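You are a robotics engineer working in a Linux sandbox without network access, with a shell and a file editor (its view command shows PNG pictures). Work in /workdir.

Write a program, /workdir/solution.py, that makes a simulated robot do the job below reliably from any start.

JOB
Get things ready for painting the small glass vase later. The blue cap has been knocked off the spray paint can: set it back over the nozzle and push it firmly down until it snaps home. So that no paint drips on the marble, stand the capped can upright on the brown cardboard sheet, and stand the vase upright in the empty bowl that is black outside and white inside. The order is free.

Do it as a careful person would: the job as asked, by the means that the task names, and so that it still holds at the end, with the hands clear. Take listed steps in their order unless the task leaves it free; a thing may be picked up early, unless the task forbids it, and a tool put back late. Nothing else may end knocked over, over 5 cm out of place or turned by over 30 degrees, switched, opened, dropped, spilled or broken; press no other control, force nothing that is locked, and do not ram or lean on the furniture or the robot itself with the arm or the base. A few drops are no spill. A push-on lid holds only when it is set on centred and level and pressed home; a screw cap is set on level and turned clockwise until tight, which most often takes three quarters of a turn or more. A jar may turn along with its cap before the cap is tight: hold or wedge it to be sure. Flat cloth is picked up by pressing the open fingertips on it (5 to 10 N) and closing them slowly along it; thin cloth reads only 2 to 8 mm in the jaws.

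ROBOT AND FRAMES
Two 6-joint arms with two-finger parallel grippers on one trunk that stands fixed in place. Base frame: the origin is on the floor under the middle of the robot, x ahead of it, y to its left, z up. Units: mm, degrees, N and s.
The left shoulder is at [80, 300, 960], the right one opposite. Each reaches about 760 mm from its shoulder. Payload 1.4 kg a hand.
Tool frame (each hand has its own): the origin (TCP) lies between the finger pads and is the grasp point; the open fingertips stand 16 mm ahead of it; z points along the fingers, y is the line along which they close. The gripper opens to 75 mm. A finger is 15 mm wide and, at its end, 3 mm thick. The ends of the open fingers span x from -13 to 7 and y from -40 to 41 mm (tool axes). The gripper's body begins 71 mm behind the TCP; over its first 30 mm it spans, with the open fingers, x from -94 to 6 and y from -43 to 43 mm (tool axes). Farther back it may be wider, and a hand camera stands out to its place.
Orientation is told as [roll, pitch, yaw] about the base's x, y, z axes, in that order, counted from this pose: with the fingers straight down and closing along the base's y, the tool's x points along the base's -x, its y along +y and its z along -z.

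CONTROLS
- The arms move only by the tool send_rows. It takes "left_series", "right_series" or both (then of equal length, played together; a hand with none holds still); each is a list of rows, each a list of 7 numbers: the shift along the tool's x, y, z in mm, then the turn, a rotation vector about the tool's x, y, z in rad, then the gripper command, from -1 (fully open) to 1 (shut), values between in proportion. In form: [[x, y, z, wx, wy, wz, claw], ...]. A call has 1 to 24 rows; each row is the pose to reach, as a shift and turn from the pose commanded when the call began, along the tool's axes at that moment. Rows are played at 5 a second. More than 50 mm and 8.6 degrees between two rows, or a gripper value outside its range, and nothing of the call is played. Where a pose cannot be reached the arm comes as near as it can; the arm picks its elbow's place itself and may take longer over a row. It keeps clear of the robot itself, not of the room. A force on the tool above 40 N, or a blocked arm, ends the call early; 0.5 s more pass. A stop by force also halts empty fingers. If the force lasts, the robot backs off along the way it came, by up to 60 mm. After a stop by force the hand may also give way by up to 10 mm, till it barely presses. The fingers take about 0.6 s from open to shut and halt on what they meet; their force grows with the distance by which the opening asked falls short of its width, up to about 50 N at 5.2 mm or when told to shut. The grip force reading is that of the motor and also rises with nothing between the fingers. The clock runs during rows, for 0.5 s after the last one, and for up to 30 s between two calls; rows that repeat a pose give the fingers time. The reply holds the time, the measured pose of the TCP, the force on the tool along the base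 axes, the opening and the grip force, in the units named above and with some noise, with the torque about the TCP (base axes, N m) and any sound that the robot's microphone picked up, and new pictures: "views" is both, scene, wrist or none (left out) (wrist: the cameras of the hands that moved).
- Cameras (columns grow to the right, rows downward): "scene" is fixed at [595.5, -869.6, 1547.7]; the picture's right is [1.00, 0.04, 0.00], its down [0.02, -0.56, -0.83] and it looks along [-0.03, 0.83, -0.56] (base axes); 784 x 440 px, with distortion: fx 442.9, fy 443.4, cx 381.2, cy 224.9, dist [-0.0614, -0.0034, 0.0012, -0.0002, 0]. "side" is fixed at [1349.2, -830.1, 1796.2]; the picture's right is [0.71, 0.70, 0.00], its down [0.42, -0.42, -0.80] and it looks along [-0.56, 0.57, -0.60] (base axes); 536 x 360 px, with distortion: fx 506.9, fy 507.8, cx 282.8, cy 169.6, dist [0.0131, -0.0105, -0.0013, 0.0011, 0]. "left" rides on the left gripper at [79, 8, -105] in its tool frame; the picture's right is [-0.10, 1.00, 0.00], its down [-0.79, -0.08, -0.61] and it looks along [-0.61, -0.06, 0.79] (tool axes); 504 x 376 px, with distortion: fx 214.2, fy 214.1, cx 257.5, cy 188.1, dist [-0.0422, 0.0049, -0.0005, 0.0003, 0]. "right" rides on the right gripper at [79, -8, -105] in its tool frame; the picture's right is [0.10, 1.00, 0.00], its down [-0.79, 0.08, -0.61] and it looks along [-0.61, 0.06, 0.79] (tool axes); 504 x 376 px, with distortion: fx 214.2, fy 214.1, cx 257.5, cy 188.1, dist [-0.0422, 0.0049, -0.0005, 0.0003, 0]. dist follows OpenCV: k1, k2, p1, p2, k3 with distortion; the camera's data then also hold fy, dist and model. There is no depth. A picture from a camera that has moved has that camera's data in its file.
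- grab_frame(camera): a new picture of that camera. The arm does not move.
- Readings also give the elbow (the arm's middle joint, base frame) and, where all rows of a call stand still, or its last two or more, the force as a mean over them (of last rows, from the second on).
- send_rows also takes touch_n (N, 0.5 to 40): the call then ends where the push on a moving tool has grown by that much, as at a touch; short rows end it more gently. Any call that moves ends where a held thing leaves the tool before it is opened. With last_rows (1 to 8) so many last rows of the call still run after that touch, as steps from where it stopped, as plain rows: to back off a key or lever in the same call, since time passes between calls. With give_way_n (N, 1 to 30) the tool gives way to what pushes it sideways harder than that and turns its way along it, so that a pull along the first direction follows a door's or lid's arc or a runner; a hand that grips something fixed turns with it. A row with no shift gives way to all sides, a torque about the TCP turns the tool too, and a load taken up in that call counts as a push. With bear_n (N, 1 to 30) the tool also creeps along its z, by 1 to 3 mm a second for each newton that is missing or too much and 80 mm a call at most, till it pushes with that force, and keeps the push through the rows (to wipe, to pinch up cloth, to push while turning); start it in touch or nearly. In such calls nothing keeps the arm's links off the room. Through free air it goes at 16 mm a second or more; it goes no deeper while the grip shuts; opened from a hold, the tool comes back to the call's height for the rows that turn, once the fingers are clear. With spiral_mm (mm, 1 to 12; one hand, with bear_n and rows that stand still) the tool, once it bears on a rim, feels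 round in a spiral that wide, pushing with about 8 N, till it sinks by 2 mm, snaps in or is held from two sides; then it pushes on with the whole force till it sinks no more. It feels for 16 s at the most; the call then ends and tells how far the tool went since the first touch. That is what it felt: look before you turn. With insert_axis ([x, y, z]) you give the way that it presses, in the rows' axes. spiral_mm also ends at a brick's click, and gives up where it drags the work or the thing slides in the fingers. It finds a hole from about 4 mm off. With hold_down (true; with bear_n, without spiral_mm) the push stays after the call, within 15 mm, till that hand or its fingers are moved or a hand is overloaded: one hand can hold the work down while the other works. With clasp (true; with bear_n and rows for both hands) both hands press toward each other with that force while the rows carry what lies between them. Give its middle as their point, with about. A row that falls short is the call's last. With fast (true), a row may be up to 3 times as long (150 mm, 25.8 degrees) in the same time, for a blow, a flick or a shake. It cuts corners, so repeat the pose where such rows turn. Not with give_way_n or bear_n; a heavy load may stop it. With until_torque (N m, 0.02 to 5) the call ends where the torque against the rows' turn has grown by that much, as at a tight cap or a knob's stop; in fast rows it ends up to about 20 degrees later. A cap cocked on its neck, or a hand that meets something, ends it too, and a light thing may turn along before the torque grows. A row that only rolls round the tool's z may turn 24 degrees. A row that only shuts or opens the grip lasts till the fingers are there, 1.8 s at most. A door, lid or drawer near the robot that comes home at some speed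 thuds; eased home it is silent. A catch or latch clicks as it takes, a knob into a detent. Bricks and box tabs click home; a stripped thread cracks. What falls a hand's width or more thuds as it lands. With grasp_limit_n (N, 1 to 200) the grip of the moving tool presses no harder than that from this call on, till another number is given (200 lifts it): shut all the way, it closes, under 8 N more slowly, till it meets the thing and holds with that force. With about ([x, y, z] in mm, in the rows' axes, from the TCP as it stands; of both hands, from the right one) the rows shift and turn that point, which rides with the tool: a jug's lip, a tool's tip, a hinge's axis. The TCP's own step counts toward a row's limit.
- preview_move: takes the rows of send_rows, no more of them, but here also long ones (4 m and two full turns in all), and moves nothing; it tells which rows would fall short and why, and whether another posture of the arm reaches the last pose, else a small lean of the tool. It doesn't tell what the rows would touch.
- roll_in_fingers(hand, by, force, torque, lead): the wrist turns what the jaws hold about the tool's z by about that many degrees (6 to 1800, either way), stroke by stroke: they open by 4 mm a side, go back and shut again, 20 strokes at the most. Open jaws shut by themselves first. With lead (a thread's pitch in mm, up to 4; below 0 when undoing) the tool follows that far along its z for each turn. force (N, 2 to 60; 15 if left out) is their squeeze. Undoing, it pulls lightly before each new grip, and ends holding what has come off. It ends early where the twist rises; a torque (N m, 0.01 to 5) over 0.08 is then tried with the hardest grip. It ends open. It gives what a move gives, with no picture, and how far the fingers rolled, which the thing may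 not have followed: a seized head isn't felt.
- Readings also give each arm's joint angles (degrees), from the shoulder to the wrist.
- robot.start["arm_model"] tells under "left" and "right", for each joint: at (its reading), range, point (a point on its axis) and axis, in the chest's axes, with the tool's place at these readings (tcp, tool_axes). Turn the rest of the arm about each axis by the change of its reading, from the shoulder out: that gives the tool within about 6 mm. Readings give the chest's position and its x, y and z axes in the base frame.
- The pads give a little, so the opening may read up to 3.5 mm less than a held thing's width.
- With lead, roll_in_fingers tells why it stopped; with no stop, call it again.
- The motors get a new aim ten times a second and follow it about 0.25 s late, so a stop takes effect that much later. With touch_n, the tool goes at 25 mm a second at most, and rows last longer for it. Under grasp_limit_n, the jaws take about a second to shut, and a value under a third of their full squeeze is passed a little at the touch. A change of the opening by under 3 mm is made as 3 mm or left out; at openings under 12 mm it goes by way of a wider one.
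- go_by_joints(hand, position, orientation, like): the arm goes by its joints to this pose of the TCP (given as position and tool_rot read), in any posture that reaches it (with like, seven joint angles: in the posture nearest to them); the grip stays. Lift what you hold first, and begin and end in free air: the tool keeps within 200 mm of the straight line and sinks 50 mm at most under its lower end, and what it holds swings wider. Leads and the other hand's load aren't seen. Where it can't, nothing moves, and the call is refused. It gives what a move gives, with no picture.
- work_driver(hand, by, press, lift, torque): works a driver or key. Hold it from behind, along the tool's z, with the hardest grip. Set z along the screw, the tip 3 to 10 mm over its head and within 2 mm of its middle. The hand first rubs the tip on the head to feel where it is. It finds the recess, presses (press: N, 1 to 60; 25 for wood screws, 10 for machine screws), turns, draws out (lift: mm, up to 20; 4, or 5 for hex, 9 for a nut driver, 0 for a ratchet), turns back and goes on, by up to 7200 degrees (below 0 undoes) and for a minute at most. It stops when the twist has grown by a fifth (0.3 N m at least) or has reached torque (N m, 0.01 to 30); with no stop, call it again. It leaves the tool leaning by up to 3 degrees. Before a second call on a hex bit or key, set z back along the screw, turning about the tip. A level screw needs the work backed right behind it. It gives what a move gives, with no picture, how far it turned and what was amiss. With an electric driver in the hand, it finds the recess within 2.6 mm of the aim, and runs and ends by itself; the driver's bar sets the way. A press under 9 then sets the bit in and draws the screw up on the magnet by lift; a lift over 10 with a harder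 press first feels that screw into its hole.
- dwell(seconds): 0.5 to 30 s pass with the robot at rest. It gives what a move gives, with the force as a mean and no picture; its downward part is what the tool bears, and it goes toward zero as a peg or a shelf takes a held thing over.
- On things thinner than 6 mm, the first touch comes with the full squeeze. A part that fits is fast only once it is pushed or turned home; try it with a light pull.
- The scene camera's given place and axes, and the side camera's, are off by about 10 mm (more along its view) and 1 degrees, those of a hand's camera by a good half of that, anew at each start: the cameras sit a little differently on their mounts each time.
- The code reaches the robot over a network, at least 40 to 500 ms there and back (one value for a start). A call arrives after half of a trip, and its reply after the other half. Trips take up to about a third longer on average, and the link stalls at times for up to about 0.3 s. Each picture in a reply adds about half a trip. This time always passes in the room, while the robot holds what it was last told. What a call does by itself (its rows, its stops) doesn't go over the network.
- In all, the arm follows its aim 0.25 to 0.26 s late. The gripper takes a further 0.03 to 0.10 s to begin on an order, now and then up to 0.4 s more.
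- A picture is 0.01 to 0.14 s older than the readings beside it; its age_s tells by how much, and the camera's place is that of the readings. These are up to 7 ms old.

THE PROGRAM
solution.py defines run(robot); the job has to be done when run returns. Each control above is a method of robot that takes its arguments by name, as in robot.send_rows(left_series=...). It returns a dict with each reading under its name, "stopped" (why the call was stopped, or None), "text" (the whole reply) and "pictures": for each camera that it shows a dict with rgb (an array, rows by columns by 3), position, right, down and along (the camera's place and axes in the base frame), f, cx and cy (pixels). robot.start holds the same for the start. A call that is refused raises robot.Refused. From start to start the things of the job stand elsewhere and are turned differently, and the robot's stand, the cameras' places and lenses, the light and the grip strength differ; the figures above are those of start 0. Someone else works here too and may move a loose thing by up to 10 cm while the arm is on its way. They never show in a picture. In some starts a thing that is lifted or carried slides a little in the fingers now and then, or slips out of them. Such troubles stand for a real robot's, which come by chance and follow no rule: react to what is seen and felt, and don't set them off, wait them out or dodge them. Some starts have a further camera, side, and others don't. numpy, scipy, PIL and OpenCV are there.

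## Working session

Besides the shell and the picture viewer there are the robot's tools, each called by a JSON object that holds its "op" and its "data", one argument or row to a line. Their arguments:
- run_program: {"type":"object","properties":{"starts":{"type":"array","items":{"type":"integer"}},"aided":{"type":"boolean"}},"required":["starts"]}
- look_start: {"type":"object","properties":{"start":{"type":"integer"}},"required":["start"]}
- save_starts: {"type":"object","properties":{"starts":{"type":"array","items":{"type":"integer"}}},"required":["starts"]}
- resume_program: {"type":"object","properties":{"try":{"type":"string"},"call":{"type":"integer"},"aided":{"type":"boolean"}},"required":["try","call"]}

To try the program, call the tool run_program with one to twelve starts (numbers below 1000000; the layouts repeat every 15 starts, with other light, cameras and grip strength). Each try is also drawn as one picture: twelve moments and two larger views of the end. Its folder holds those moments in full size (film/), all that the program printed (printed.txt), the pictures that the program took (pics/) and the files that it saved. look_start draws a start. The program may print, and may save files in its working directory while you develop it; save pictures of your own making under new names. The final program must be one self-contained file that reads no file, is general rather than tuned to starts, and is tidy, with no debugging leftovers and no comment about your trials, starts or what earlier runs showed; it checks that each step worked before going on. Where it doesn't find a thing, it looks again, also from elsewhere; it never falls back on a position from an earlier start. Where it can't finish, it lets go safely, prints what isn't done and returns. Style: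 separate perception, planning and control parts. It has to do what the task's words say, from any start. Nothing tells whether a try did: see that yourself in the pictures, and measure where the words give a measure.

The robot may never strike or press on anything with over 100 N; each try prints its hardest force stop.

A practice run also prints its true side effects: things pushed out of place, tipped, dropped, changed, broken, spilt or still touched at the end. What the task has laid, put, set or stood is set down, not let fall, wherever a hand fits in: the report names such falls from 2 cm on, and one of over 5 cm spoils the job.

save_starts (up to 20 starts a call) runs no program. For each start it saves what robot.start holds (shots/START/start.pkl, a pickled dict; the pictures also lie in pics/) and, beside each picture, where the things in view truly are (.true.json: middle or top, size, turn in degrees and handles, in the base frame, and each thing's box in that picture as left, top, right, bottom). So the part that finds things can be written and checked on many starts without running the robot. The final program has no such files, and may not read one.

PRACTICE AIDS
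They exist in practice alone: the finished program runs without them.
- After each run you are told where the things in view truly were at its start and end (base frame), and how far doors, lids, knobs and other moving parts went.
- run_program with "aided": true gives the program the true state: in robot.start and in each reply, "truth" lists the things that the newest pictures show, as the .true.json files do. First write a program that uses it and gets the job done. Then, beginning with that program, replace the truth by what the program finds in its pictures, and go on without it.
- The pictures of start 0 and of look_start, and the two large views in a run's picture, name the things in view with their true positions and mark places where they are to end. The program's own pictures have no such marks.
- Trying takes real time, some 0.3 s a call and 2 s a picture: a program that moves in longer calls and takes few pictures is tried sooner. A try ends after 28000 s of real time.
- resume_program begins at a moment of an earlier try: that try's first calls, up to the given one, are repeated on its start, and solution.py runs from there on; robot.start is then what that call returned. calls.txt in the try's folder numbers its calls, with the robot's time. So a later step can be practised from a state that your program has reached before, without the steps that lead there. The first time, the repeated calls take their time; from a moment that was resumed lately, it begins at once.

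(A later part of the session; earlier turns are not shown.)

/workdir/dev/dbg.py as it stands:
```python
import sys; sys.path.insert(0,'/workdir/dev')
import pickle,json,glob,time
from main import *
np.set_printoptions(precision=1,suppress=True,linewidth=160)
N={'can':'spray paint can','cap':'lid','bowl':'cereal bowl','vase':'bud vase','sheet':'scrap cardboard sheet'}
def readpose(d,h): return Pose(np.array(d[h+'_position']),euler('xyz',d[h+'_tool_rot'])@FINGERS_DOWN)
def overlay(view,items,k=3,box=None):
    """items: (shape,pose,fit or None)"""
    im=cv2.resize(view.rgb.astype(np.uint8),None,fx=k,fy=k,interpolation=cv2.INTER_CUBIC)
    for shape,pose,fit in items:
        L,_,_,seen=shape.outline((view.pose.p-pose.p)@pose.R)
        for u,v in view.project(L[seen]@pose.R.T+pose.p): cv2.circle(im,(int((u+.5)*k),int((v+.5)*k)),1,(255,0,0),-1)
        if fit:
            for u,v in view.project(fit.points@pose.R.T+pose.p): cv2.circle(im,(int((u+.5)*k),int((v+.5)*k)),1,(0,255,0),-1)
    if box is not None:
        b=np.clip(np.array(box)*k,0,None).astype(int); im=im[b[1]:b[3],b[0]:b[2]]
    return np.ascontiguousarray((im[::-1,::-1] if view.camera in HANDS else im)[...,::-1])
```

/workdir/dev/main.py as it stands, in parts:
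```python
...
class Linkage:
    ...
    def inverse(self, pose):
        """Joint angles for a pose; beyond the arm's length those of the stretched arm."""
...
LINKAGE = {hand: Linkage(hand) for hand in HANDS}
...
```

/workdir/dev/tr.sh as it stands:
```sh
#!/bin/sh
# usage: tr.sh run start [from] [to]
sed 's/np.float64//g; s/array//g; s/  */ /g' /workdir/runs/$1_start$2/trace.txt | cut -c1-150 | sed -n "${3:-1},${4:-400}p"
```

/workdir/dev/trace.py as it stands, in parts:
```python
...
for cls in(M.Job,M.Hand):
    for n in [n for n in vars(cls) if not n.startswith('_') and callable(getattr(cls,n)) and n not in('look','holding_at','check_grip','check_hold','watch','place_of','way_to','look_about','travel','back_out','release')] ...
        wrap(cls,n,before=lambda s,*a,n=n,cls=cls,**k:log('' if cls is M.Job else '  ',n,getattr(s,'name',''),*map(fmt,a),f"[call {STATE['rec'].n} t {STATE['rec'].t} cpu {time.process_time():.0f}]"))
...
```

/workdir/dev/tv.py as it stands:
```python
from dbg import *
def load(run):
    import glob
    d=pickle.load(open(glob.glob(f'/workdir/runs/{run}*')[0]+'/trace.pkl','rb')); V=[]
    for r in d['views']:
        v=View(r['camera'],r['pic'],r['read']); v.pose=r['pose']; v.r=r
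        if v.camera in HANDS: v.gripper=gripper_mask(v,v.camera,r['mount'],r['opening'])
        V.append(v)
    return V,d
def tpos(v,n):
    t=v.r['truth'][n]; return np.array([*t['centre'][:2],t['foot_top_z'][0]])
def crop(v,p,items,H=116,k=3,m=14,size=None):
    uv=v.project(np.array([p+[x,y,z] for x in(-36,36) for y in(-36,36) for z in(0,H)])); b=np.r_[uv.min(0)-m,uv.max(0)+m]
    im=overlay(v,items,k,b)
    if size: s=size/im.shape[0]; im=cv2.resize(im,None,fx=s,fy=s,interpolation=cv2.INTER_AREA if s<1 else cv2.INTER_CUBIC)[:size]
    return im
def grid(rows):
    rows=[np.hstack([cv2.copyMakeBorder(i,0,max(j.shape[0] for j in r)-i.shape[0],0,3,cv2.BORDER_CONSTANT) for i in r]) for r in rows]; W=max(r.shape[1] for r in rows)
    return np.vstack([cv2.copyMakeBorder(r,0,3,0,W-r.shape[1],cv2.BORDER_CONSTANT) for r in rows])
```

```bash
cd /workdir; sed -i "s/'release')/'release','holds','attempt','recover','park','rise')/" dev/trace.py; sed -i "s/| cut/| grep -v '^ holds' | cut/" dev/tr.sh; dev/tr.sh 016 0 52 130
```

```text
 press_cap [call 126 t 181.1 cpu 68]
 v28 spot can 2.0 sup 0.94 [ 619. -341.2 911.5] true [613.0, -340.0] foot 913.0 tilt 0
 v29 spot can None sup 0.00 [ 619. -341.2 911.5] true [613.0, -340.0] foot 913.0 tilt 0
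PRINT the can is not where it was
 recover left [call 136 t 191.9 cpu 68]
 park left [call 136 t 191.9 cpu 68]
 recover right [call 137 t 193.0 cpu 68]
 park right [call 139 t 199.1 cpu 69]
 cap_can [call 141 t 202.2 cpu 69]
 press_cap [call 141 t 202.2 cpu 69]
 search can [ 617.5 -337.3 908.8] true [613.0, -340.0] foot 913.0 tilt 0
 v38 spot can 4.8 sup 0.93 [ 619.4 -341.7 911.4] true [613.0, -340.0] foot 913.0 tilt 0
 v39 spot can None sup 0.00 [ 619.4 -341.7 911.4] true [613.0, -340.0] foot 913.0 tilt 0
PRINT the can is not where it was
 recover left [call 170 t 237.1 cpu 71]
 park left [call 170 t 237.1 cpu 71]
 recover right [call 171 t 238.1 cpu 71]
 park right [call 173 t 244.2 cpu 71]
 cap_can [call 175 t 247.2 cpu 71]
 press_cap [call 175 t 247.2 cpu 71]
 search can [ 617.6 -337.3 909.1] true [613.0, -340.0] foot 913.0 tilt 0
 v48 spot can 5.0 sup 0.96 [ 619.6 -341.8 911.2] true [613.0, -340.0] foot 913.0 tilt 0
 v49 spot can None sup 0.00 [ 619.6 -341.8 911.2] true [613.0, -340.0] foot 913.0 tilt 0
PRINT the can is not where it was
 recover left [call 204 t 281.8 cpu 74]
 park left [call 204 t 281.8 cpu 74]
 recover right [call 205 t 283.0 cpu 74]
 park right [call 207 t 289.3 cpu 74]
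 cap_can [call 209 t 292.5 cpu 74]
 press_cap [call 209 t 292.5 cpu 74]
 search can [ 617.3 -337.1 908.8] true [613.0, -340.0] foot 913.0 tilt 0
 v58 spot can 5.0 sup 0.97 [ 619.8 -341.4 911.3] true [613.0, -340.0] foot 913.0 tilt 0
 v59 spot can None sup 0.00 [ 619.8 -341.4 911.3] true [613.0, -340.0] foot 913.0 tilt 0
PRINT the can is not where it was
 recover left [call 238 t 327.2 cpu 77]
 park left [call 238 t 327.2 cpu 77]
 recover right [call 239 t 328.3 cpu 77]
 park right [call 241 t 333.9 cpu 77]
 cap_can [call 243 t 336.9 cpu 77]
 press_cap [call 243 t 336.9 cpu 77]
 search can [ 617.5 -337.2 908.7] true [613.0, -340.0] foot 913.0 tilt 0
 v68 spot can 4.7 sup 0.95 [ 619.6 -341.4 911.2] true [613.0, -340.0] foot 913.0 tilt 0
 v69 spot can None sup 0.00 [ 619.6 -341.4 911.2] true [613.0, -340.0] foot 913.0 tilt 0
PRINT the can is not where it was
 recover left [call 272 t 371.7 cpu 80]
 park left [call 272 t 371.7 cpu 80]
 recover right [call 273 t 372.8 cpu 80]
 park right [call 275 t 378.1 cpu 80]
 cap_can [call 277 t 381.1 cpu 80]
 press_cap [call 277 t 381.1 cpu 80]
 search can [ 617.6 -337.2 908.8] true [613.0, -340.0] foot 913.0 tilt 0
 v78 spot can 5.0 sup 0.95 [ 619.3 -341.9 911.5] true [613.0, -340.0] foot 913.0 tilt 0
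 v79 spot can None sup 0.00 [ 619.3 -341.9 911.5] true [613.0, -340.0] foot 913.0 tilt 0
PRINT the can is not where it was
 recover left [call 306 t 415.7 cpu 83]
 park left [call 306 t 415.7 cpu 83]
 recover right [call 307 t 416.7 cpu 83]
 park right [call 309 t 423.0 cpu 83]
PRINT Not done: the can is not where it was
 attempt <bound method Job.st [call 311 t 426.0 cpu 83]
 stand_can_on_sheet [call 311 t 426.0 cpu 83]
 glance sheet can [call 311 t 426.0 cpu 83]
 park right [call 314 t 427.9 cpu 83]
 v80 spot sheet 1.5 sup 0.84 [ 658.5 -347.9 905.8] true [655.0, -349.0] foot 910.0 tilt 0
 search can [ 616.9 -337. 909.2] true [613.0, -340.0] foot 913.0 tilt 0
 attempt <bound method Job.st [call 337 t 451.8 cpu 86]
 stand_vase_in_bowl [call 337 t 451.8 cpu 86]
 fetch vase [769.8 233.6 915.2] 80.0 [call 337 t 451.8 cpu 86]
 fetch left vase left p80 a-28 [call 337 t 451.8 cpu 86]
 v89 spot vase 21.7 sup 0.70 [553.8 44.1 909.4] true [530.0, 47.0] foot 910.0 tilt 0
 v90 spot vase 20.7 sup 0.81 [534.9 52.4 909.4] true [530.0, 47.0] foot 910.0 tilt 0
PRINT the vase is 21 mm from where it was
 recover left [call 344 t 463.9 cpu 87]
 park left [call 346 t 469.1 cpu 87]
 recover right [call 348 t 473.6 cpu 88]
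 park right [call 348 t 473.6 cpu 88]
 stand_vase_in_bowl [call 349 t 474.4 cpu 88]
 fetch vase [769.8 233.6 915.2] 80.0 [call 349 t 474.4 cpu 88]
 fetch left vase left p80 a-28 [call 349 t 474.4 cpu 88]
```

```bash
cd /workdir/dev; cat > a1.py <<'EOF'
from tv import *
V,d=load('016_start0')
ims=[]
for i in (23,24,28,29,80,89):
    v=V[i]; ims.append(np.ascontiguousarray(v.rgb[::-1,::-1,::-1].astype(np.uint8)))
cv2.imwrite('/workdir/dev/a1.png',grid([ims[:3],ims[3:]]))
EOF
python3 a1.py
```

```text
(no output)
```

View /workdir/dev/a1.png

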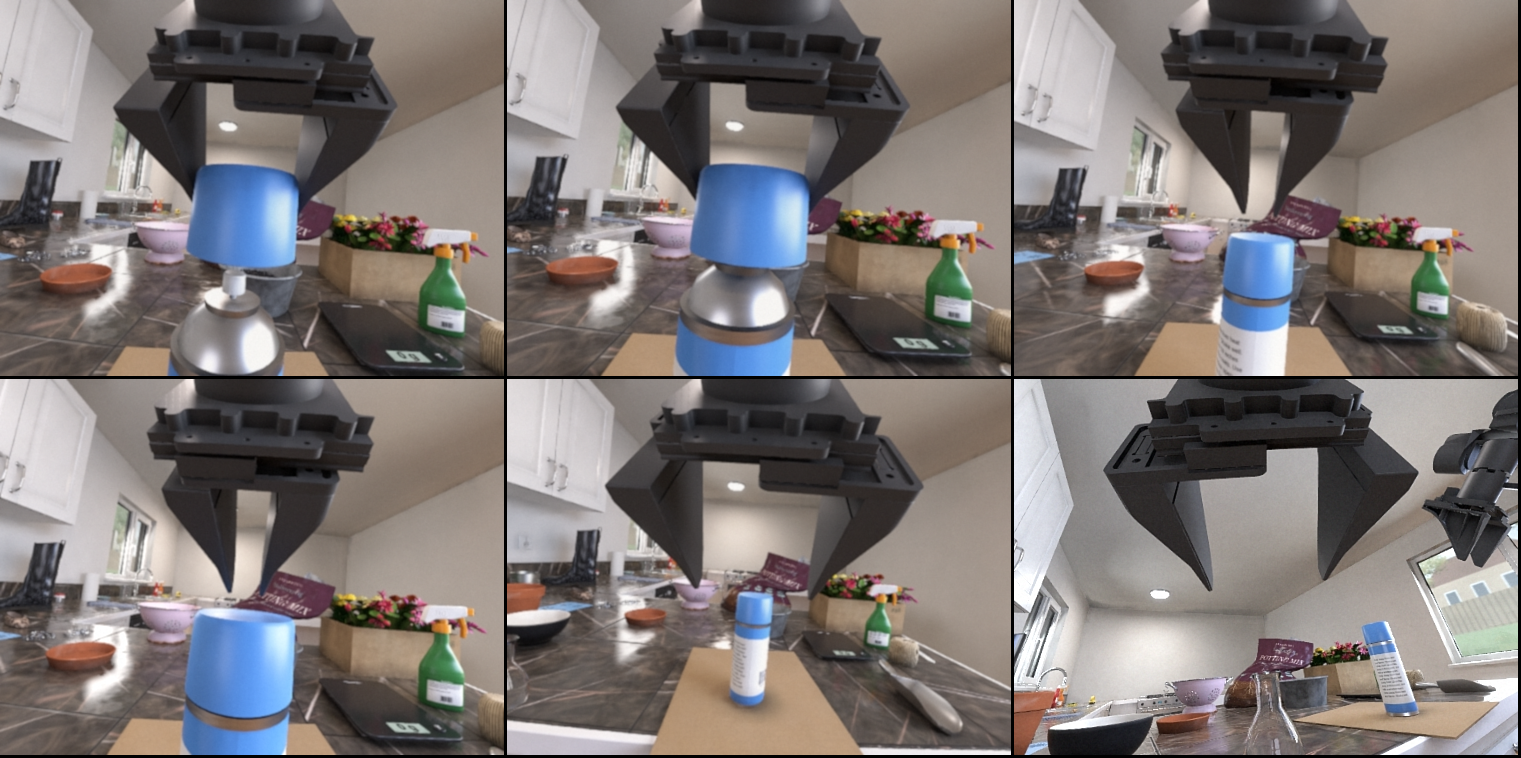

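```bash
cd /workdir; dev/tr.sh 016 1 | awk '/stand_vase_in_bowl/{f=1} f' | grep -v "park\|recover\|stand_vase\|^ fetch vase" | head -70
```

```text
 fetch left vase left p75 a-51 [call 333 t 492.4 cpu 92]
 v89 spot vase 26.1 sup 0.67 [502.4 61.7 907.9] true [488.0, 81.0] foot 910.0 tilt 0
 v90 spot vase 28.5 sup 0.65 [484.9 84.3 909.7] true [488.0, 81.0] foot 910.0 tilt 0
PRINT the vase is 29 mm from where it was
 fetch left vase left p75 a-51 [call 345 t 517.8 cpu 93]
 v91 spot vase 5.9 sup 0.75 [489.2 80.2 908. ] true [488.0, 81.0] foot 910.0 tilt 0
 v92 spot vase 2.0 sup 0.67 [487.3 80.9 910.2] true [488.0, 81.0] foot 910.0 tilt 0
 v93 spot vase 0.4 sup 0.68 [487. 80.9 910.9] true [488.0, 81.0] foot 910.0 tilt 0
 v94 spot vase 2.7 sup 0.63 [489.1 82.6 912.8] true [488.0, 81.0] foot 910.0 tilt 0
 v95 spot vase 3.1 sup 0.70 [486.8 84.6 912.3] true [488.0, 81.0] foot 910.0 tilt 0
 lifted w 1.5 bias [-0.1 0. -0. 0.1 -0.1 -0.1]
 v96 in_hand vase sup 0.58 [488.1 85.7 942.4] lean [-0.8 -0.8] [-0.2 0. 0.1] o 37.7 true [488.0, 81.0] foot 939.0 tilt 0
 >> 367 552.8 ['stopped in row 5 (left hand): the held thing left the tool; the commanded pose is now the measured one']
PRINT stopped in row 5 (left hand): the held thing left the tool; the commanded pose is now the measured one
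 search vase [485. 80. 909.] true [487.0, 79.0] foot 910.0 tilt 0
 fetch left vase left p75 a-51 [call 396 t 591.5 cpu 119]
 v105 spot vase 5.5 sup 0.79 [489.2 76.4 908. ] true [487.0, 79.0] foot 910.0 tilt 0
 v106 spot vase 7.9 sup 0.68 [483.5 81.8 910. ] true [487.0, 79.0] foot 910.0 tilt 0
 v107 spot vase 3.3 sup 0.67 [485.2 79.1 910.8] true [487.0, 79.0] foot 910.0 tilt 0
 v108 spot vase 0.4 sup 0.68 [485.5 79.4 911.7] true [487.0, 79.0] foot 910.0 tilt 0
 v109 spot vase 4.1 sup 0.67 [485.1 83.5 912.4] true [487.0, 79.0] foot 910.0 tilt 0
 lifted w 1.5 bias [ 0.1 -0.3 -0.1 0.2 0.2 -0. ]
 v110 in_hand vase sup 0.54 [490.1 81.6 947. ] lean [-2.2 -1.3] [4.1 0.6 2.2] o 36.9 true [487.0, 78.0] foot 941.0 tilt 2
 v111 in_hand vase sup 0.51 [ 631.1 76.6 1006. ] lean [-3.4 1.2] [ 2.4 -0.8 -1.6] o 36.9 true [625.0, 76.0] foot 1001.0 tilt 2
 v111 spot bowl None sup 0.39 [692.3 52.1 909. ] true [696.0, 52.0] foot 910.0 tilt 0
PRINT the bowl is not where it was
 carry_to left [485.1 83.5 912.4] [call 427 t 658.9 cpu 123]
 v112 in_hand vase sup 0.51 [485.1 83.7 946.2] lean [ 0.7 -0.5] [-2.4 1.3 0.4] o 36.4 true [485.0, 82.0] foot 942.0 tilt 2
 set_down left left p72 a-27 [485.1 83.5 912.4] [call 432 t 666.2 cpu 123]
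 push 1.5 [-1.7 1.3 -4.4]
 push 0.0 [-0. -0.1 0.4]
 search bowl [694.2 52.1 907.9] true [696.0, 52.0] foot 910.0 tilt 0
 fetch left vase left p75 a-51 [call 462 t 706.2 cpu 129]
 v121 spot vase 6.2 sup 0.82 [483.7 78.2 908.6] true [482.0, 80.0] foot 910.0 tilt 0
 v122 spot vase 4.6 sup 0.66 [479.7 80.5 910. ] true [482.0, 80.0] foot 910.0 tilt 0
 v123 spot vase 1.2 sup 0.68 [480.7 79.8 910.8] true [482.0, 80.0] foot 910.0 tilt 0
 v124 spot vase 2.6 sup 0.66 [482.8 81.3 912.5] true [482.0, 80.0] foot 910.0 tilt 0
 v125 spot vase 2.2 sup 0.67 [480.9 82.3 912.7] true [482.0, 80.0] foot 910.0 tilt 0
 lifted w 1.5 bias [ 0. -0.2 0.1 0.1 0.1 -0. ]
 v126 in_hand vase sup 0.57 [482.2 84.3 944.8] lean [-0.8 -0.5] [-2.2 0.6 -0.4] o 37.2 true [483.0, 80.0] foot 942.0 tilt 1
 v127 in_hand vase sup 0.46 None None o 36.1 true [628.0, 72.0] foot 998.0 tilt 7
 v127 spot bowl None sup 0.35 [694.2 52.1 907.9] true [696.0, 52.0] foot 910.0 tilt 0
PRINT the bowl is not where it was
 carry_to left [480.9 82.3 912.7] [call 492 t 757.1 cpu 132]
 v128 in_hand vase sup 0.44 None None o 36.1 true [481.0, 77.0] foot 941.0 tilt 6
 set_down left left p76 a-27 [480.9 82.3 912.7] [call 497 t 764.2 cpu 133]
 push 1.5 [-2. 2. -6.7]
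 push 1.5 [-0.1 0.5 -1.1]
 push 0.0 [0.5 0.7 0.7]
 search bowl [693.2 52.3 907.8] true [696.0, 52.0] foot 910.0 tilt 0
 fetch left vase left p75 a-51 [call 529 t 807.0 cpu 140]
 v137 spot vase 12.3 sup 0.83 [483. 69.8 908.4] true [482.0, 70.0] foot 910.0 tilt 0
 v138 spot vase 2.0 sup 0.62 [481.4 70.9 911.4] true [482.0, 70.0] foot 910.0 tilt 0
 v139 spot vase 1.0 sup 0.70 [481. 70. 911.3] true [482.0, 70.0] foot 910.0 tilt 0
 v140 spot vase 0.8 sup 0.69 [481.8 70. 911.6] true [482.0, 70.0] foot 910.0 tilt 0
 v141 spot vase 2.0 sup 0.64 [481.8 72. 912.9] true [482.0, 70.0] foot 910.0 tilt 0
 lifted w 1.5 bias [ 0.1 0. -0.1 0.3 0.2 -0. ]
 v142 in_hand vase sup 0.59 [482.5 72.4 942.2] lean [-1.3 -0.5] [ 0.4 0.4 -0.6] o 37.2 true [482.0, 69.0] foot 939.0 tilt 1
 >> 550 848.8 ['stopped in row 4 (left hand): the held thing left the tool; the commanded pose is now the measured one']
PRINT stopped in row 4 (left hand): the held thing left the tool; the commanded pose is now the measured one
 search vase None true [561.0, -102.0] foot 883.0 tilt 100
 search vase None true [561.0, -102.0] foot 883.0 tilt 100
PRINT the vase is nowhere to be seen
PRINT Not done: the vase is nowhere to be seen
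END can: true [615.0, -342.0] foot 913.0 tilt 0; cap: true [615.0, -342.0] foot 1069.0 tilt 0; bowl: true [697.0, 52.0] foot 910.0 tilt 0; vase: true 
```

View /workdir/runs/016_start1/film.png

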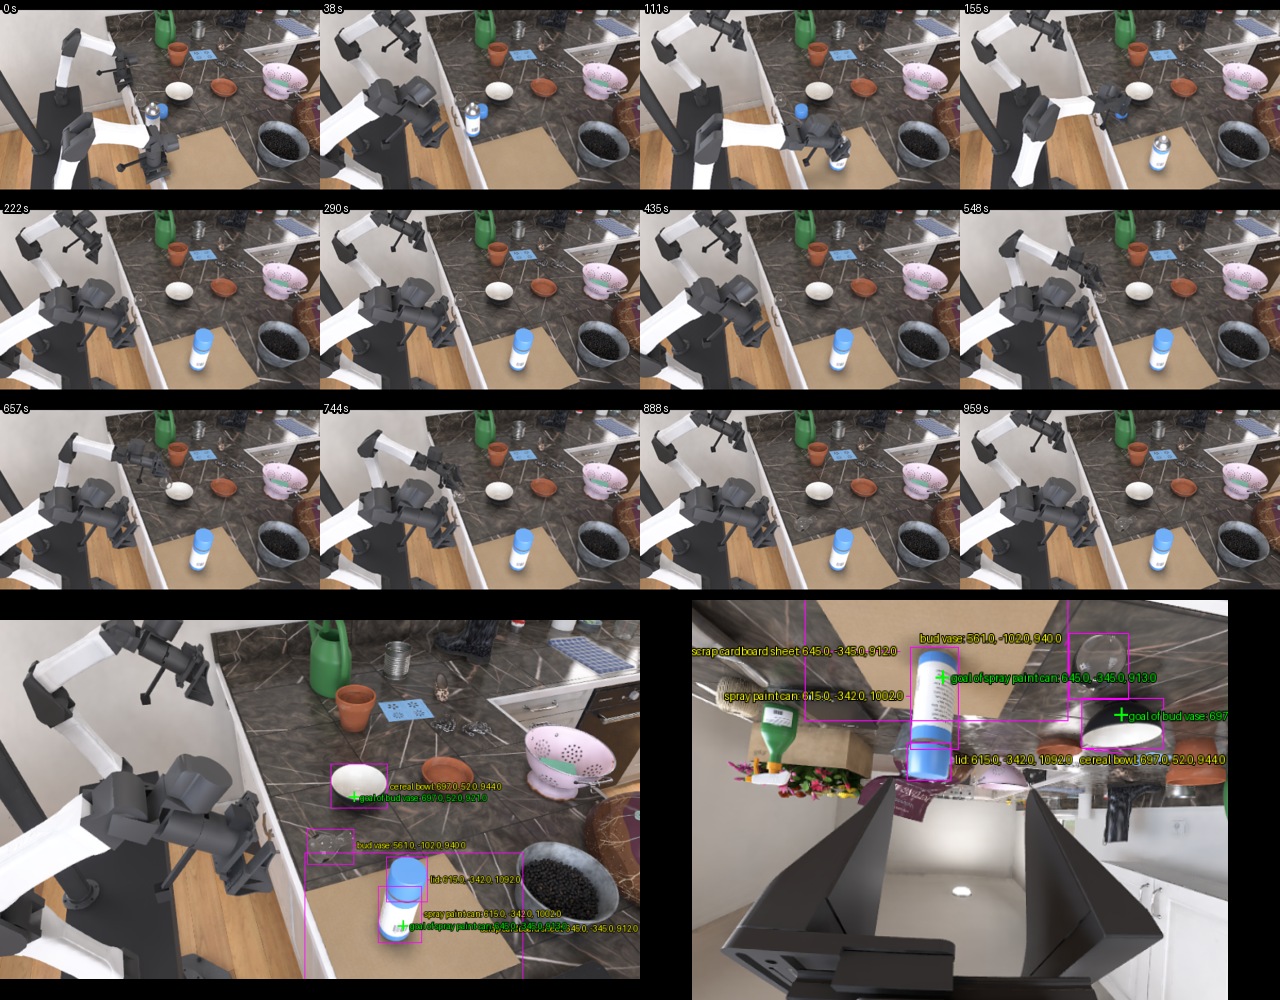

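```bash
cd /workdir/dev; cat > calls.py <<'EOF'
import sys,pickle,glob,numpy as np
np.set_printoptions(precision=1,suppress=True,linewidth=200)
d=pickle.load(open(glob.glob(f'/workdir/runs/{sys.argv[1]}')[0]+'/trace.pkl','rb')); h=sys.argv[2]; name=sys.argv[3]
for i in range(int(sys.argv[4]),int(sys.argv[5])+1):
    n,k,r=d['calls'][i-1]
    t=[x for x in r.get('truth',[]) if name in x['name']]
    rows=k.get(h+'_series')
    print(i,n[:5],r.get('time'),len(rows) if rows else '',r.get(h+'_position'),r.get(h+'_tool_rot'),'F',r.get(h+'_contact_force'),'o',r.get(h+'_opening'),r.get(h+'_grip_force'),(t[0].get('centre'),t[0].get('tilt')) if t else '',(r['stopped'] or '')[:30])
EOF
python3 calls.py 016_start1 left vase 361 371; python3 calls.py 016_start1 left vase 545 553; python3 - <<'EOF'
import json,glob
T=json.load(open(glob.glob(f'/workdir/shots/1/pics/*scene.true.json')[0]))
T=T if isinstance(T,list) else T.get('things',T)
for t in T:
    if any(k in t['name'] for k in('vase','bowl','lid','paint can')): print(t)
EOF
```

```text
361 dwell 540.7  [496.3, 74.2, 998.4] [-2.9, -74.2, -47.7] F [-3.3, 1.9, -0.7] o 74.9 0.2 ([488.0, 81.0, 968.0], 0) 
362 grab_ None  None None F None o None None ([488.0, 81.0, 968.0], 0) 
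363 send_ 546.5 8 [498.1, 73.1, 999.7] [-2.5, -74.4, -48.1] F [-2.3, 0.8, 0.0] o 37.7 9.3 ([488.0, 81.0, 968.0], 0) 
364 send_ 548.2 5 [498.0, 73.9, 1029.7] [-1.4, -74.9, -49.2] F [-1.3, -0.7, -3.5] o 37.7 9.6 ([488.0, 81.0, 998.0], 0) 
365 dwell 549.4  [498.1, 74.1, 1029.9] [-1.3, -75.0, -49.2] F [-0.2, 0.2, -3.9] o 37.7 9.3 ([488.0, 81.0, 998.0], 0) 
366 grab_ None  None None F None o None None ([488.0, 81.0, 998.0], 0) 
367 send_ 552.8 5 [499.5, 72.9, 1092.6] [3.3, -76.7, -53.8] F [-0.4, 1.0, 0.2] o 7.0 0.1 ([487.0, 79.0, 968.0], 0) stopped in row 5 (left hand): 
368 dwell 554.5  [499.6, 73.2, 1092.7] [3.3, -76.7, -53.9] F [-0.5, 0.0, -1.0] o 0.5 0.0 ([487.0, 79.0, 968.0], 0) 
369 go_by 555.5  [500.0, 73.7, 1092.9] [3.3, -76.7, -53.8] F [0.1, -0.3, 0.1] o 0.5 0.0 ([487.0, 79.0, 968.0], 0) 
370 send_ 558.2 8 [499.8, 73.4, 1092.9] [3.3, -76.7, -53.9] F [-0.1, -0.3, 0.1] o 74.9 0.0 ([487.0, 79.0, 968.0], 0) 
371 send_ 560.5 8 [444.9, 139.7, 1102.4] [2.7, -76.6, -53.2] F [3.3, -1.8, 0.9] o 74.9 0.1 ([487.0, 79.0, 968.0], 0) 
545 grab_ None  None None F None o None None ([482.0, 70.0, 968.0], 0) 
546 send_ 842.6 8 [490.5, 60.7, 998.5] [-1.1, -74.5, -49.6] F [-3.0, 1.4, 0.2] o 37.2 15.0 ([482.0, 69.0, 968.0], 1) 
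547 send_ 844.3 5 [491.1, 61.1, 1028.4] [-1.1, -74.5, -49.5] F [0.8, 0.6, -3.7] o 37.2 14.9 ([482.0, 69.0, 997.0], 1) 
548 dwell 845.5  [491.2, 61.1, 1028.5] [-1.0, -74.5, -49.6] F [-0.8, 0.8, -3.9] o 37.2 15.3 ([482.0, 69.0, 998.0], 1) 
549 grab_ None  None None F None o None None ([482.0, 69.0, 998.0], 1) 
550 send_ 848.8 4 [493.7, 60.4, 1093.5] [2.8, -76.1, -53.2] F [-0.3, -0.2, 1.2] o 5.2 0.1 ([553.0, -59.0, 940.0], 100) stopped in row 4 (left hand): 
551 dwell 850.6  [493.8, 60.6, 1093.5] [2.8, -76.1, -53.2] F [0.7, -0.5, 0.4] o 0.0 19.9 ([561.0, -102.0, 940.0], 100) 
552 go_by 851.5  [494.0, 60.9, 1093.5] [2.8, -76.1, -53.2] F [-0.9, 0.4, -0.2] o 0.0 21.0 ([561.0, -102.0, 940.0], 100) 
553 send_ 854.4 8 [494.0, 60.9, 1093.5] [2.8, -76.1, -53.2] F [0.7, 0.7, -0.5] o 74.9 0.2 ([561.0, -102.0, 940.0], 100) 
{'name': 'spray paint can', 'centre': [493.0, -118.0, 998.0], 'size': [66.0, 66.0, 177.0], 'yaw': 122.0, 'tilt': 0, 'foot_top_z': [910.0, 1087.0], 'box': [355, 229, 393, 300]}
{'name': 'bud vase', 'centre': [488.0, 81.0, 968.0], 'size': [70.0, 68.0, 116.0], 'yaw': -139.0, 'tilt': 0, 'foot_top_z': [910.0, 1026.0], 'box': [329, 186, 361, 238]}
{'name': 'cereal bowl', 'centre': [696.0, 52.0, 944.0], 'size': [150.0, 148.0, 68.0], 'yaw': 177.0, 'tilt': 0, 'foot_top_z': [910.0, 978.0], 'box': [405, 176, 473, 231]}
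{'name': 'lid', 'centre': [570.0, -20.0, 933.0], 'size': [68.0, 68.0, 46.0], 'yaw': -90.0, 'tilt': 0, 'foot_top_z': [910.0, 956.0], 'box': [385, 229, 411, 267]}
```

```bash
cd /workdir; for s in 1 3 7 11 13; do echo == $s; dev/tr.sh 016 $s | grep "in_hand" | grep -v vase | awk '{print}' | sed 's/in_hand//; s/lean//' | cut -c1-130; done
```

```text
== 1
 v13  can sup 0.78 [ 492.1 -122.2 935.4]  [ 0.5 -0.1] [-0.3 1. 0.2] o 64.5 true [492.0, -118.0] foot 934.0 tilt 1
 v14  can sup 0.83 [ 611.7 -345.9 935.5]  [ 0.5 -0. ] [ 0.1 0. -0. ] o 64.5 true [613.0, -341.0] foot 933.0 tilt 1
 v21  cap sup 0.87 [571.5 -24.8 936.7]  [ 0.3 -0.2] [0. 0.1 0.3] o 59.0 true [570.0, -20.0] foot 934.0 tilt 0
 v22  cap sup 0.90 [ 533.7 -338.7 1118.3]  [-0.1 -0.1] [-0. -0.1 -0. ] o 59.0 true [535.0, -334.0] foot 1119.0 tilt 0
 v23  cap sup 0.92 [ 616.1 -344.9 1117.9]  [-0.4 -0.2] [0. 0. 0.] o 59.0 true [618.0, -342.0] foot 1117.0 tilt 0
 v24  cap sup 1.00 [ 614.9 -348.3 1095.7]  [-0.2 0.5] [0.4 0.4 0.2] o 64.0 true [616.0, -343.0] foot 1094.0 tilt 1
 v25  cap sup 1.00 [ 614.3 -345. 1080.5]  [ 0.2 -0.1] [-0. 0. -0.] o 64.0 true [616.0, -342.0] foot 1079.0 tilt 1
 v26  cap sup 1.00 [ 613.6 -346.2 1074.9]  [0.6 0.1] [-0. -0. -0.] o 64.0 true [615.0, -342.0] foot 1073.0 tilt 1
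== 3
 v13  can sup 0.76 [ 623.5 -168.6 933.2]  [0.9 0.1] [-0.3 0.5 -0. ] o 65.0 true [622.0, -171.0] foot 928.0 tilt 1
 v14  can sup 0.81 [ 613.6 -364.2 943.2]  [-0.4 0.2] [ 0.2 -0.1 0. ] o 65.0 true [610.0, -365.0] foot 940.0 tilt 0
 v21  cap sup 0.86 [621.9 -68.2 937.3]  [1.2 0.1] [-1. 0.5 0.1] o 60.0 true [621.0, -70.0] foot 933.0 tilt 1
 v22  cap sup 0.95 [ 531.7 -351.3 1119.4]  [0.1 0.3] [-0.3 -0.4 -0.1] o 60.0 true [529.0, -352.0] foot 1118.0 tilt 1
 v23  cap sup 0.97 [ 611.5 -363.7 1121.7]  [-0.1 -0.2] [0. 0. 0.] o 60.0 true [609.0, -365.0] foot 1120.0 tilt 1
 v24  cap sup 0.97 [ 610.7 -362.3 1099.8]  [-0.4 -0.1] [ 0.5 -0.1 0.2] o 64.1 true [607.0, -365.0] foot 1097.0 tilt 1
 v25  cap sup 0.96 [ 611. -361.7 1085.2]  [0. 0.1] [ 0.1 -0. 0. ] o 64.1 true [608.0, -365.0] foot 1084.0 tilt 0
 v26  cap sup 0.95 [ 610.8 -361.5 1076.2]  [0.3 0.1] [0.1 0. 0.1] o 64.1 true [608.0, -365.0] foot 1074.0 tilt 0
 v37  can sup 0.80 [ 608.9 -364.1 937.9]  [ 3.7 -1.1] [-2.6 2.4 0.6] o 65.5 true [612.0, -367.0] foot 931.0 tilt 4
 v38  can sup 0.82 [ 671.9 -397.9 939.9]  [-0.2 0.3] [-0.1 0. 0. ] o 65.5 true [668.0, -398.0] foot 936.0 tilt 0
== 7
 v14  can sup 0.82 [565.3 -71.2 931. ]  [ 0.2 -0.1] [ 0.7 0.3 -0.3] o 64.9 true [558.0, -64.0] foot 930.0 tilt 1
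 v15  can sup 0.81 [ 704.9 -324.3 906.6]  [ 3.3 -0.2] [-0. -0. -0.] o 64.9 true [708.0, -314.0] foot 1015.0 tilt 12
 v16  can sup 0.82 [567.1 -77.3 938. ]  [-1.3 0.1] [1.1 0.3 0.4] o 64.9 true [558.0, -73.0] foot 937.0 tilt 1
 v23  can sup 0.81 [563.2 -74.3 931.1]  [ 0.5 -0.2] [0.4 0.4 0. ] o 64.8 true [557.0, -69.0] foot 930.0 tilt 1
 v24  can sup 0.77 [ 709.6 -322.7 916.5]  [ 1.9 -0.1] [-0.2 -0. -0.1] o 64.8 true [716.0, -312.0] foot 970.0 tilt 5
 v25  can sup 0.77 [567.7 -80. 937.8]  [-1.3 0.5] [ 1.5 -0.2 1.5] o 64.6 true [550.0, -78.0] foot 917.0 tilt 3
 v32  can sup 0.80 [562.4 -75.6 931. ]  [ 0.2 -0.2] [ 0.6 0.7 -0.1] o 64.9 true [555.0, -70.0] foot 930.0 tilt 1
 v33  can sup 0.81 [ 710.4 -322.5 916.5]  [ 1.9 -0.1] [ 0. 0. -0.] o 64.9 true [718.0, -312.0] foot 984.0 tilt 7
== 11
 v13  can sup 0.72 [561.2 28.4 940.1]  [ 0.1 -0.1] [ 0.2 0.4 -0. ] o 64.7 true [563.0, 25.0] foot 934.0 tilt 0
 v14  can sup 0.75 [ 476.3 -223.7 941.6]  [0.6 0.1] [ 0.1 -0.1 -0.1] o 64.7 true [477.0, -225.0] foot 938.0 tilt 1
 v21  cap sup 0.78 [418.5 129.9 938.2]  [1. 0.5] [ 0.2 -0.7 -0.3] o 59.3 true [420.0, 128.0] foot 931.0 tilt 1
 v22  cap sup 0.75 [ 402.5 -232.8 1119.2]  [-3.5 -2.9] [ 5.6 3.8 -2.5] o 59.3 true [397.0, -237.0] foot 1117.0 tilt 3
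 v23  cap sup 0.81 [ 473.3 -225.2 1121.3]  [ 0.5 -0.6] [-0.5 0. 0.1] o 59.3 true [471.0, -227.0] foot 1120.0 tilt 3
 v24  cap sup 0.99 [ 463.7 -224. 1100.8]  [ 3.8 -1. ] [-12.3 -1.3 3.1] o 61.6 true [468.0, -226.0] foot 1096.0 tilt 4
 v25  cap sup 1.00 [ 474.9 -224.6 1085. ]  [0.2 0. ] [ 0. 0. -0.] o 61.6 true [477.0, -225.0] foot 1082.0 tilt 0
 v26  cap sup 1.00 [ 475.6 -224.7 1075.7]  [-0.1 -0. ] [0. 0. 0.] o 61.6 true [477.0, -226.0] foot 1073.0 tilt 1
== 13
 v13  can sup 0.70 [ 704.3 -129.4 943.8]  [-0.2 0. ] [-0.1 -0.6 -0.2] o 64.7 true [705.0, -122.0] foot 939.0 tilt 0
 v14  can sup 0.79 [ 616.5 -354.2 933.5]  [-0.6 0.1] [-0. 0. -2.4] o 64.4 true [618.0, -347.0] foot 929.0 tilt 1
 v21  cap sup 1.00 [617.8 -25. 938.3]  [ 0.7 -0. ] [-0.4 -0. 0.2] o 60.2 true [618.0, -18.0] foot 933.0 tilt 1
 v22  cap sup 0.99 [ 536. -345.8 1119.5]  [ 0.4 -0.2] [-0.2 -0.1 -0.1] o 60.2 true [540.0, -339.0] foot 1118.0 tilt 0
 v23  cap sup 0.99 [ 616.2 -354.2 1120.5]  [-0.1 -0.3] [-0. -0. -0.] o 60.2 true [620.0, -347.0] foot 1119.0 tilt 1
 v24  cap sup 1.00 [ 617.8 -353. 1097. ]  [-0.9 0.4] [0.4 0.2 0.3] o 64.4 true [621.0, -348.0] foot 1094.0 tilt 1
 v25  cap sup 1.00 [ 614.9 -352.5 1080.9]  [ 0.5 -0.2] [-0. -0. -0.] o 64.4 true [619.0, -347.0] foot 1079.0 tilt 1
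 v26  cap sup 1.00 [ 614.9 -353.6 1077.2]  [ 0.1 -0.1] [-0. -0. -0.] o 64.4 true [619.0, -347.0] foot 1076.0 tilt 0
 v94  can sup 0.81 [ 617.4 -355. 941.2]  [2.8 0. ] [-3.1 -0.4 0.9] o 65.0 true [624.0, -348.0] foot 935.0 tilt 3
 v95  can sup 0.80 [ 715.8 -362.1 944.1]  [-0.4 0.1] [ 0. 0.1 -0. ] o 65.0 true [718.0, -356.0] foot 940.0 tilt 0
```

```bash
cd /workdir; dev/tr.sh 016 7 | grep -v "park\|recover\|stand_vase\|^ fetch vase\|cap_can\|bring_can\|put_cap\| fetch cap\|no hand" | sed -n 4,60p
```

```text
 cal 907.4 {'left': ([ -0.6, -0.8, 1.1, -3.8, -0.2, 0.7, -10.4, -5.7, 3.1]), 'right': ([ -0.9, 0.2, -0.6, -5.2, -0.3, -3.7, -19.4, 3.5, -1.3])} [('can
 search sheet [ 717.4 -320.6 905.2] true [713.0, -317.0] foot 910.0 tilt 0
 search vase [538. 218. 907.4] true [534.0, 220.0] foot 910.0 tilt 0
 attempt <bound method Job.ca [call 32 t 41.1 cpu 59]
 attempt <bound method Job.st [call 44 t 84.3 cpu 61]
 stand_can_on_sheet [call 44 t 84.3 cpu 61]
 glance sheet can [call 44 t 84.3 cpu 61]
 v8 spot sheet 1.7 sup 0.99 [ 718.3 -322.1 906.6] true [713.0, -317.0] foot 910.0 tilt 0
 v8 spot can 2.1 sup 0.98 [562.7 -69.3 907.8] true [558.0, -64.0] foot 910.0 tilt 0
 move can [ 718.3 -322.1 910.1] [call 48 t 87.7 cpu 61]
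 fetch can [ 718.3 -322.1 910.1] 28 [call 48 t 87.7 cpu 61]
 fetch right can right p65 a25 [call 48 t 87.7 cpu 61]
 v9 spot can 2.5 sup 0.96 [564.3 -67.4 908.1] true [558.0, -64.0] foot 910.0 tilt 0
 v10 spot can 1.5 sup 0.98 [565.5 -68.3 908.8] true [558.0, -64.0] foot 910.0 tilt 0
 v11 spot can 1.5 sup 1.00 [565.6 -69.7 908.6] true [558.0, -64.0] foot 910.0 tilt 0
 v12 spot can 1.0 sup 0.98 [566. -70.7 908.6] true [558.0, -64.0] foot 910.0 tilt 0
 v13 spot can 1.3 sup 0.90 [566.3 -71.9 908.8] true [558.0, -64.0] foot 910.0 tilt 0
 lifted w 4.0 bias [-0.1 0.1 -0.1 0.1 -0. -0.1]
 v14 in_hand can sup 0.82 [565.3 -71.2 931. ] lean [ 0.2 -0.1] [ 0.7 0.3 -0.3] o 64.9 true [558.0, -64.0] foot 930.0 tilt 1
 carry_to right [ 718.3 -322.1 910.1] [call 71 t 115.6 cpu 63]
 v15 in_hand can sup 0.81 [ 704.9 -324.3 906.6] lean [ 3.3 -0.2] [-0. -0. -0.] o 64.9 true [708.0, -314.0] foot 1015.0 tilt 12
 set_down right right p64 a-2 [ 718.3 -322.1 910.1] [call 77 t 126.1 cpu 63]
 push 1.5 [ -5.6 0.1 -28.7]
PRINT nothing bears the can
 carry_to right [566.3 -71.9 908.8] [call 82 t 133.8 cpu 63]
 v16 in_hand can sup 0.82 [567.1 -77.3 938. ] lean [-1.3 0.1] [1.1 0.3 0.4] o 64.9 true [558.0, -73.0] foot 937.0 tilt 1
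 set_down right right p64 a24 [566.3 -71.9 908.8] [call 86 t 141.1 cpu 63]
 push 1.5 [-0.8 0.2 -2. ]
 push 0.0 [0. 0. 0.5]
 stand_can_on_sheet [call 93 t 155.2 cpu 63]
 glance sheet can [call 93 t 155.2 cpu 63]
 v17 spot sheet 0.8 sup 0.99 [ 718.2 -321.4 906.6] true [713.0, -317.0] foot 910.0 tilt 0
 v17 spot can 3.1 sup 0.99 [562. -72.9 907.8] true [558.0, -68.0] foot 910.0 tilt 0
 move can [ 718.2 -321.4 910.1] [call 97 t 158.4 cpu 64]
 fetch can [ 718.2 -321.4 910.1] 28 [call 97 t 158.4 cpu 64]
 fetch right can right p65 a24 [call 97 t 158.4 cpu 64]
 v18 spot can 3.2 sup 0.99 [565.2 -72.9 908.5] true [558.0, -68.0] foot 910.0 tilt 0
 v19 spot can 0.7 sup 0.98 [565.8 -73.3 908.7] true [558.0, -68.0] foot 910.0 tilt 0
 v20 spot can 0.5 sup 0.98 [565.8 -73.8 908.6] true [558.0, -68.0] foot 910.0 tilt 0
 v21 spot can 0.9 sup 0.97 [565.1 -73.2 908.7] true [558.0, -68.0] foot 910.0 tilt 0
 v22 spot can 0.4 sup 0.89 [565. -73.6 908.6] true [558.0, -68.0] foot 910.0 tilt 0
 lifted w 4.0 bias [-0.1 -0. -0.1 0.2 -0. -0.1]
 v23 in_hand can sup 0.81 [563.2 -74.3 931.1] lean [ 0.5 -0.2] [0.4 0.4 0. ] o 64.8 true [557.0, -69.0] foot 930.0 tilt 1
 carry_to right [ 718.2 -321.4 910.1] [call 125 t 190.4 cpu 65]
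 v24 in_hand can sup 0.77 [ 709.6 -322.7 916.5] lean [ 1.9 -0.1] [-0.2 -0. -0.1] o 64.8 true [716.0, -312.0] foot 970.0 tilt 5
 set_down right right p65 a-2 [ 718.2 -321.4 910.1] [call 134 t 206.6 cpu 65]
 push 1.5 [ -7.2 -0.6 -47.7]
PRINT nothing bears the can
 carry_to right [565. -73.6 908.6] [call 139 t 215.2 cpu 65]
 v25 in_hand can sup 0.77 [567.7 -80. 937.8] lean [-1.3 0.5] [ 1.5 -0.2 1.5] o 64.6 true [550.0, -78.0] foot 917.0 tilt 3
 set_down right right p65 a24 [565. -73.6 908.6] [call 148 t 227.7 cpu 66]
 push 1.5 [-1.1 -1.5 -1.9]
 push 0.0 [ 0.3 -0.2 0.4]
 stand_can_on_sheet [call 155 t 241.4 cpu 66]
 glance sheet can [call 155 t 241.4 cpu 66]
 v26 spot sheet 0.4 sup 0.98 [ 717.8 -321.4 906.6] true [713.0, -317.0] foot 910.0 tilt 0
 v26 spot can 3.4 sup 0.98 [560.1 -73.7 907.8] true [556.0, -69.0] foot 910.0 tilt 0
```

```bash
cd /workdir/dev; cat > a2.py <<'EOF'
from dbg import *
d=pickle.load(open('/workdir/runs/016_start7/trace.pkl','rb'))
for i in range(71,83):
    n,k,r=d['calls'][i-1]
    if n!='send_rows': continue
    p=readpose(r,'right'); t=[x for x in r.get('truth',[]) if 'paint can' in x['name']]
    print(i,len(k['right_series']),p.p,r['right_tool_rot'],np.array(r['right_joint angles']),LINKAGE['right'].inverse(p),r['right_contact_force'],t[0]['centre'] if t else '',t[0]['tilt'] if t else '')
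    print([l for l in r['text'].split('\n') if not l.startswith(('time','left_','right_','chest'))])
EOF
python3 a2.py
```

```text
72 18 [ 721.4 -315.4 1005.6] [5.3, -55.7, -8.0] [-1.6 61.8  0.  20.5 41.8 90.   3.6] [-1.6 61.3 21.5 41.3 90.   3.6] [1.7, 0.6, -4.7] [718.0, -314.0, 1065.0] 5
["right joints allow a turn about the tool's z of: [110.0, -120.0]"]
75 4 [ 731.3 -312.7 1040.4] [6.6, -61.9, -8.8] [-1.3 58.9  0.  22.7 36.3 90.1  3.5] [-1.3 58.8 22.9 36.2 90.   3.5] [11.3, 0.0, -1.9] [697.0, -314.0, 1035.0] 4
["right joints allow a turn about the tool's z of: [110.0, -120.0]"]
76 4 [ 726.2 -315.3 1019.2] [5.8, -58.2, -8.4] [-1.6 61.4  0.  20.  40.3 90.   3.6] [-1.5 60.9 21.  39.7 90.   3.6] [-7.6, 0.6, -5.4] [688.0, -314.0, 1003.0] 1
["right joints allow a turn about the tool's z of: [110.0, -120.0]"]
77 1 [ 730.  -312.3 1018.8] [6.0, -58.9, -8.2] [-1.3 61.9  0.  19.6 39.3 89.9  3.5] [-1.3 62.1 19.2 39.6 89.9  3.6] [7.5, -0.6, -0.7] [691.0, -313.0, 1002.0] 0
["right joints allow a turn about the tool's z of: [110.0, -120.0]"]
78 4 [ 738.3 -315.1 1050.2] [7.9, -65.7, -10.1] [-1.5 55.4  0.  30.3 28.4 89.9  3.5] [-1.5 55.3 30.6 28.2 89.9  3.5] [-13.4, 0.7, -4.8] [689.0, -313.0, 1003.0] 2
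["right joints allow a turn about the tool's z of: [110.0, -120.0]"]
79 6 [ 731.  -315.  1022.6] [6.4, -61.1, -8.7] [-1.5 56.1  0.  31.7 30.9 89.9  3.5] [-1.5 55.9 32.1 30.7 89.9  3.5] [-15.4, 0.6, -6.4] [700.0, -314.0, 1003.0] 1
["right joints allow a turn about the tool's z of: [110.0, -120.0]"]Traceback (most recent call last):
  File "/workdir/dev/a2.py", line 7, in <module>
    print(i,len(k['right_series']),p.p,r['right_tool_rot'],np.array(r['right_joint angles']),LINKAGE['right'].inverse(p),r['right_contact_force'],t[0]['centre'] if t else '',t[0]['tilt'] if t else '')
                ~^^^^^^^^^^^^^^^^
KeyError: 'right_series'
```

```bash
cd /workdir/dev; python3 calls.py 016_start7 right "paint can" 69 82; cat > a1.py <<'EOF'
from tv import *
V,d=load('016_start7')
ims=[]
for i in (14,15,24):
    v=V[i]; ims.append(np.ascontiguousarray(v.rgb[::-1,::-1,::-1].astype(np.uint8)))
cv2.imwrite('/workdir/dev/a1.png',grid([ims[:3]]))
EOF
python3 a1.py
```

```text
69 send_ 114.4 5 [571.7, -68.5, 1024.6] [6.4, -58.3, 18.0] F [-2.7, -0.6, -9.3] o 64.9 27.9 ([558.0, -64.0, 1019.0], 1) 
70 dwell 115.6  [571.9, -68.7, 1024.7] [6.4, -58.3, 18.0] F [0.6, -0.3, -6.9] o 64.9 27.9 ([558.0, -64.0, 1019.0], 1) 
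71 grab_ None  None None F None o None None ([558.0, -64.0, 1019.0], 1) 
72 send_ 120.3 18 [721.4, -315.4, 1005.6] [5.3, -55.7, -8.0] F [1.7, 0.6, -4.7] o 64.9 27.8 ([718.0, -314.0, 1065.0], 5) 
73 dwell 121.5  [721.8, -315.6, 1001.3] [5.2, -55.2, -7.9] F [9.4, -0.2, -3.8] o 64.9 28.0 ([713.0, -314.0, 1106.0], 11) 
74 grab_ None  None None F None o None None ([708.0, -314.0, 1111.0], 12) 
75 send_ 123.5 4 [731.3, -312.7, 1040.4] [6.6, -61.9, -8.8] F [11.3, 0.0, -1.9] o 64.9 27.9 ([697.0, -314.0, 1035.0], 4) 
76 send_ 125.2 4 [726.2, -315.3, 1019.2] [5.8, -58.2, -8.4] F [-7.6, 0.6, -5.4] o 64.9 28.1 ([688.0, -314.0, 1003.0], 1) 
77 send_ 126.1 1 [730.0, -312.3, 1018.8] [6.0, -58.9, -8.2] F [7.5, -0.6, -0.7] o 64.9 27.3 ([691.0, -313.0, 1002.0], 0) 
78 send_ 127.6 4 [738.3, -315.1, 1050.2] [7.9, -65.7, -10.1] F [-13.4, 0.7, -4.8] o 64.9 27.6 ([689.0, -313.0, 1003.0], 2) 
79 send_ 129.5 6 [731.0, -315.0, 1022.6] [6.4, -61.1, -8.7] F [-15.4, 0.6, -6.4] o 64.9 28.2 ([700.0, -314.0, 1003.0], 1) 
80 send_ 130.4  [727.9, -314.8, 1012.7] [6.0, -59.4, -8.3] F [-17.3, 0.1, -7.4] o 64.9 27.8 ([700.0, -314.0, 1003.0], 1) 
81 dwell 132.2  [727.8, -314.8, 1012.7] [6.0, -59.3, -8.3] F [-15.9, 0.5, -6.7] o 64.9 28.1 ([700.0, -314.0, 1003.0], 1) 
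82 send_ 133.8 5 [720.1, -314.6, 1040.9] [5.9, -59.2, -8.3] F [-4.8, 1.2, -6.0] o 64.9 28.1 ([700.0, -314.0, 1044.0], 0) 
```

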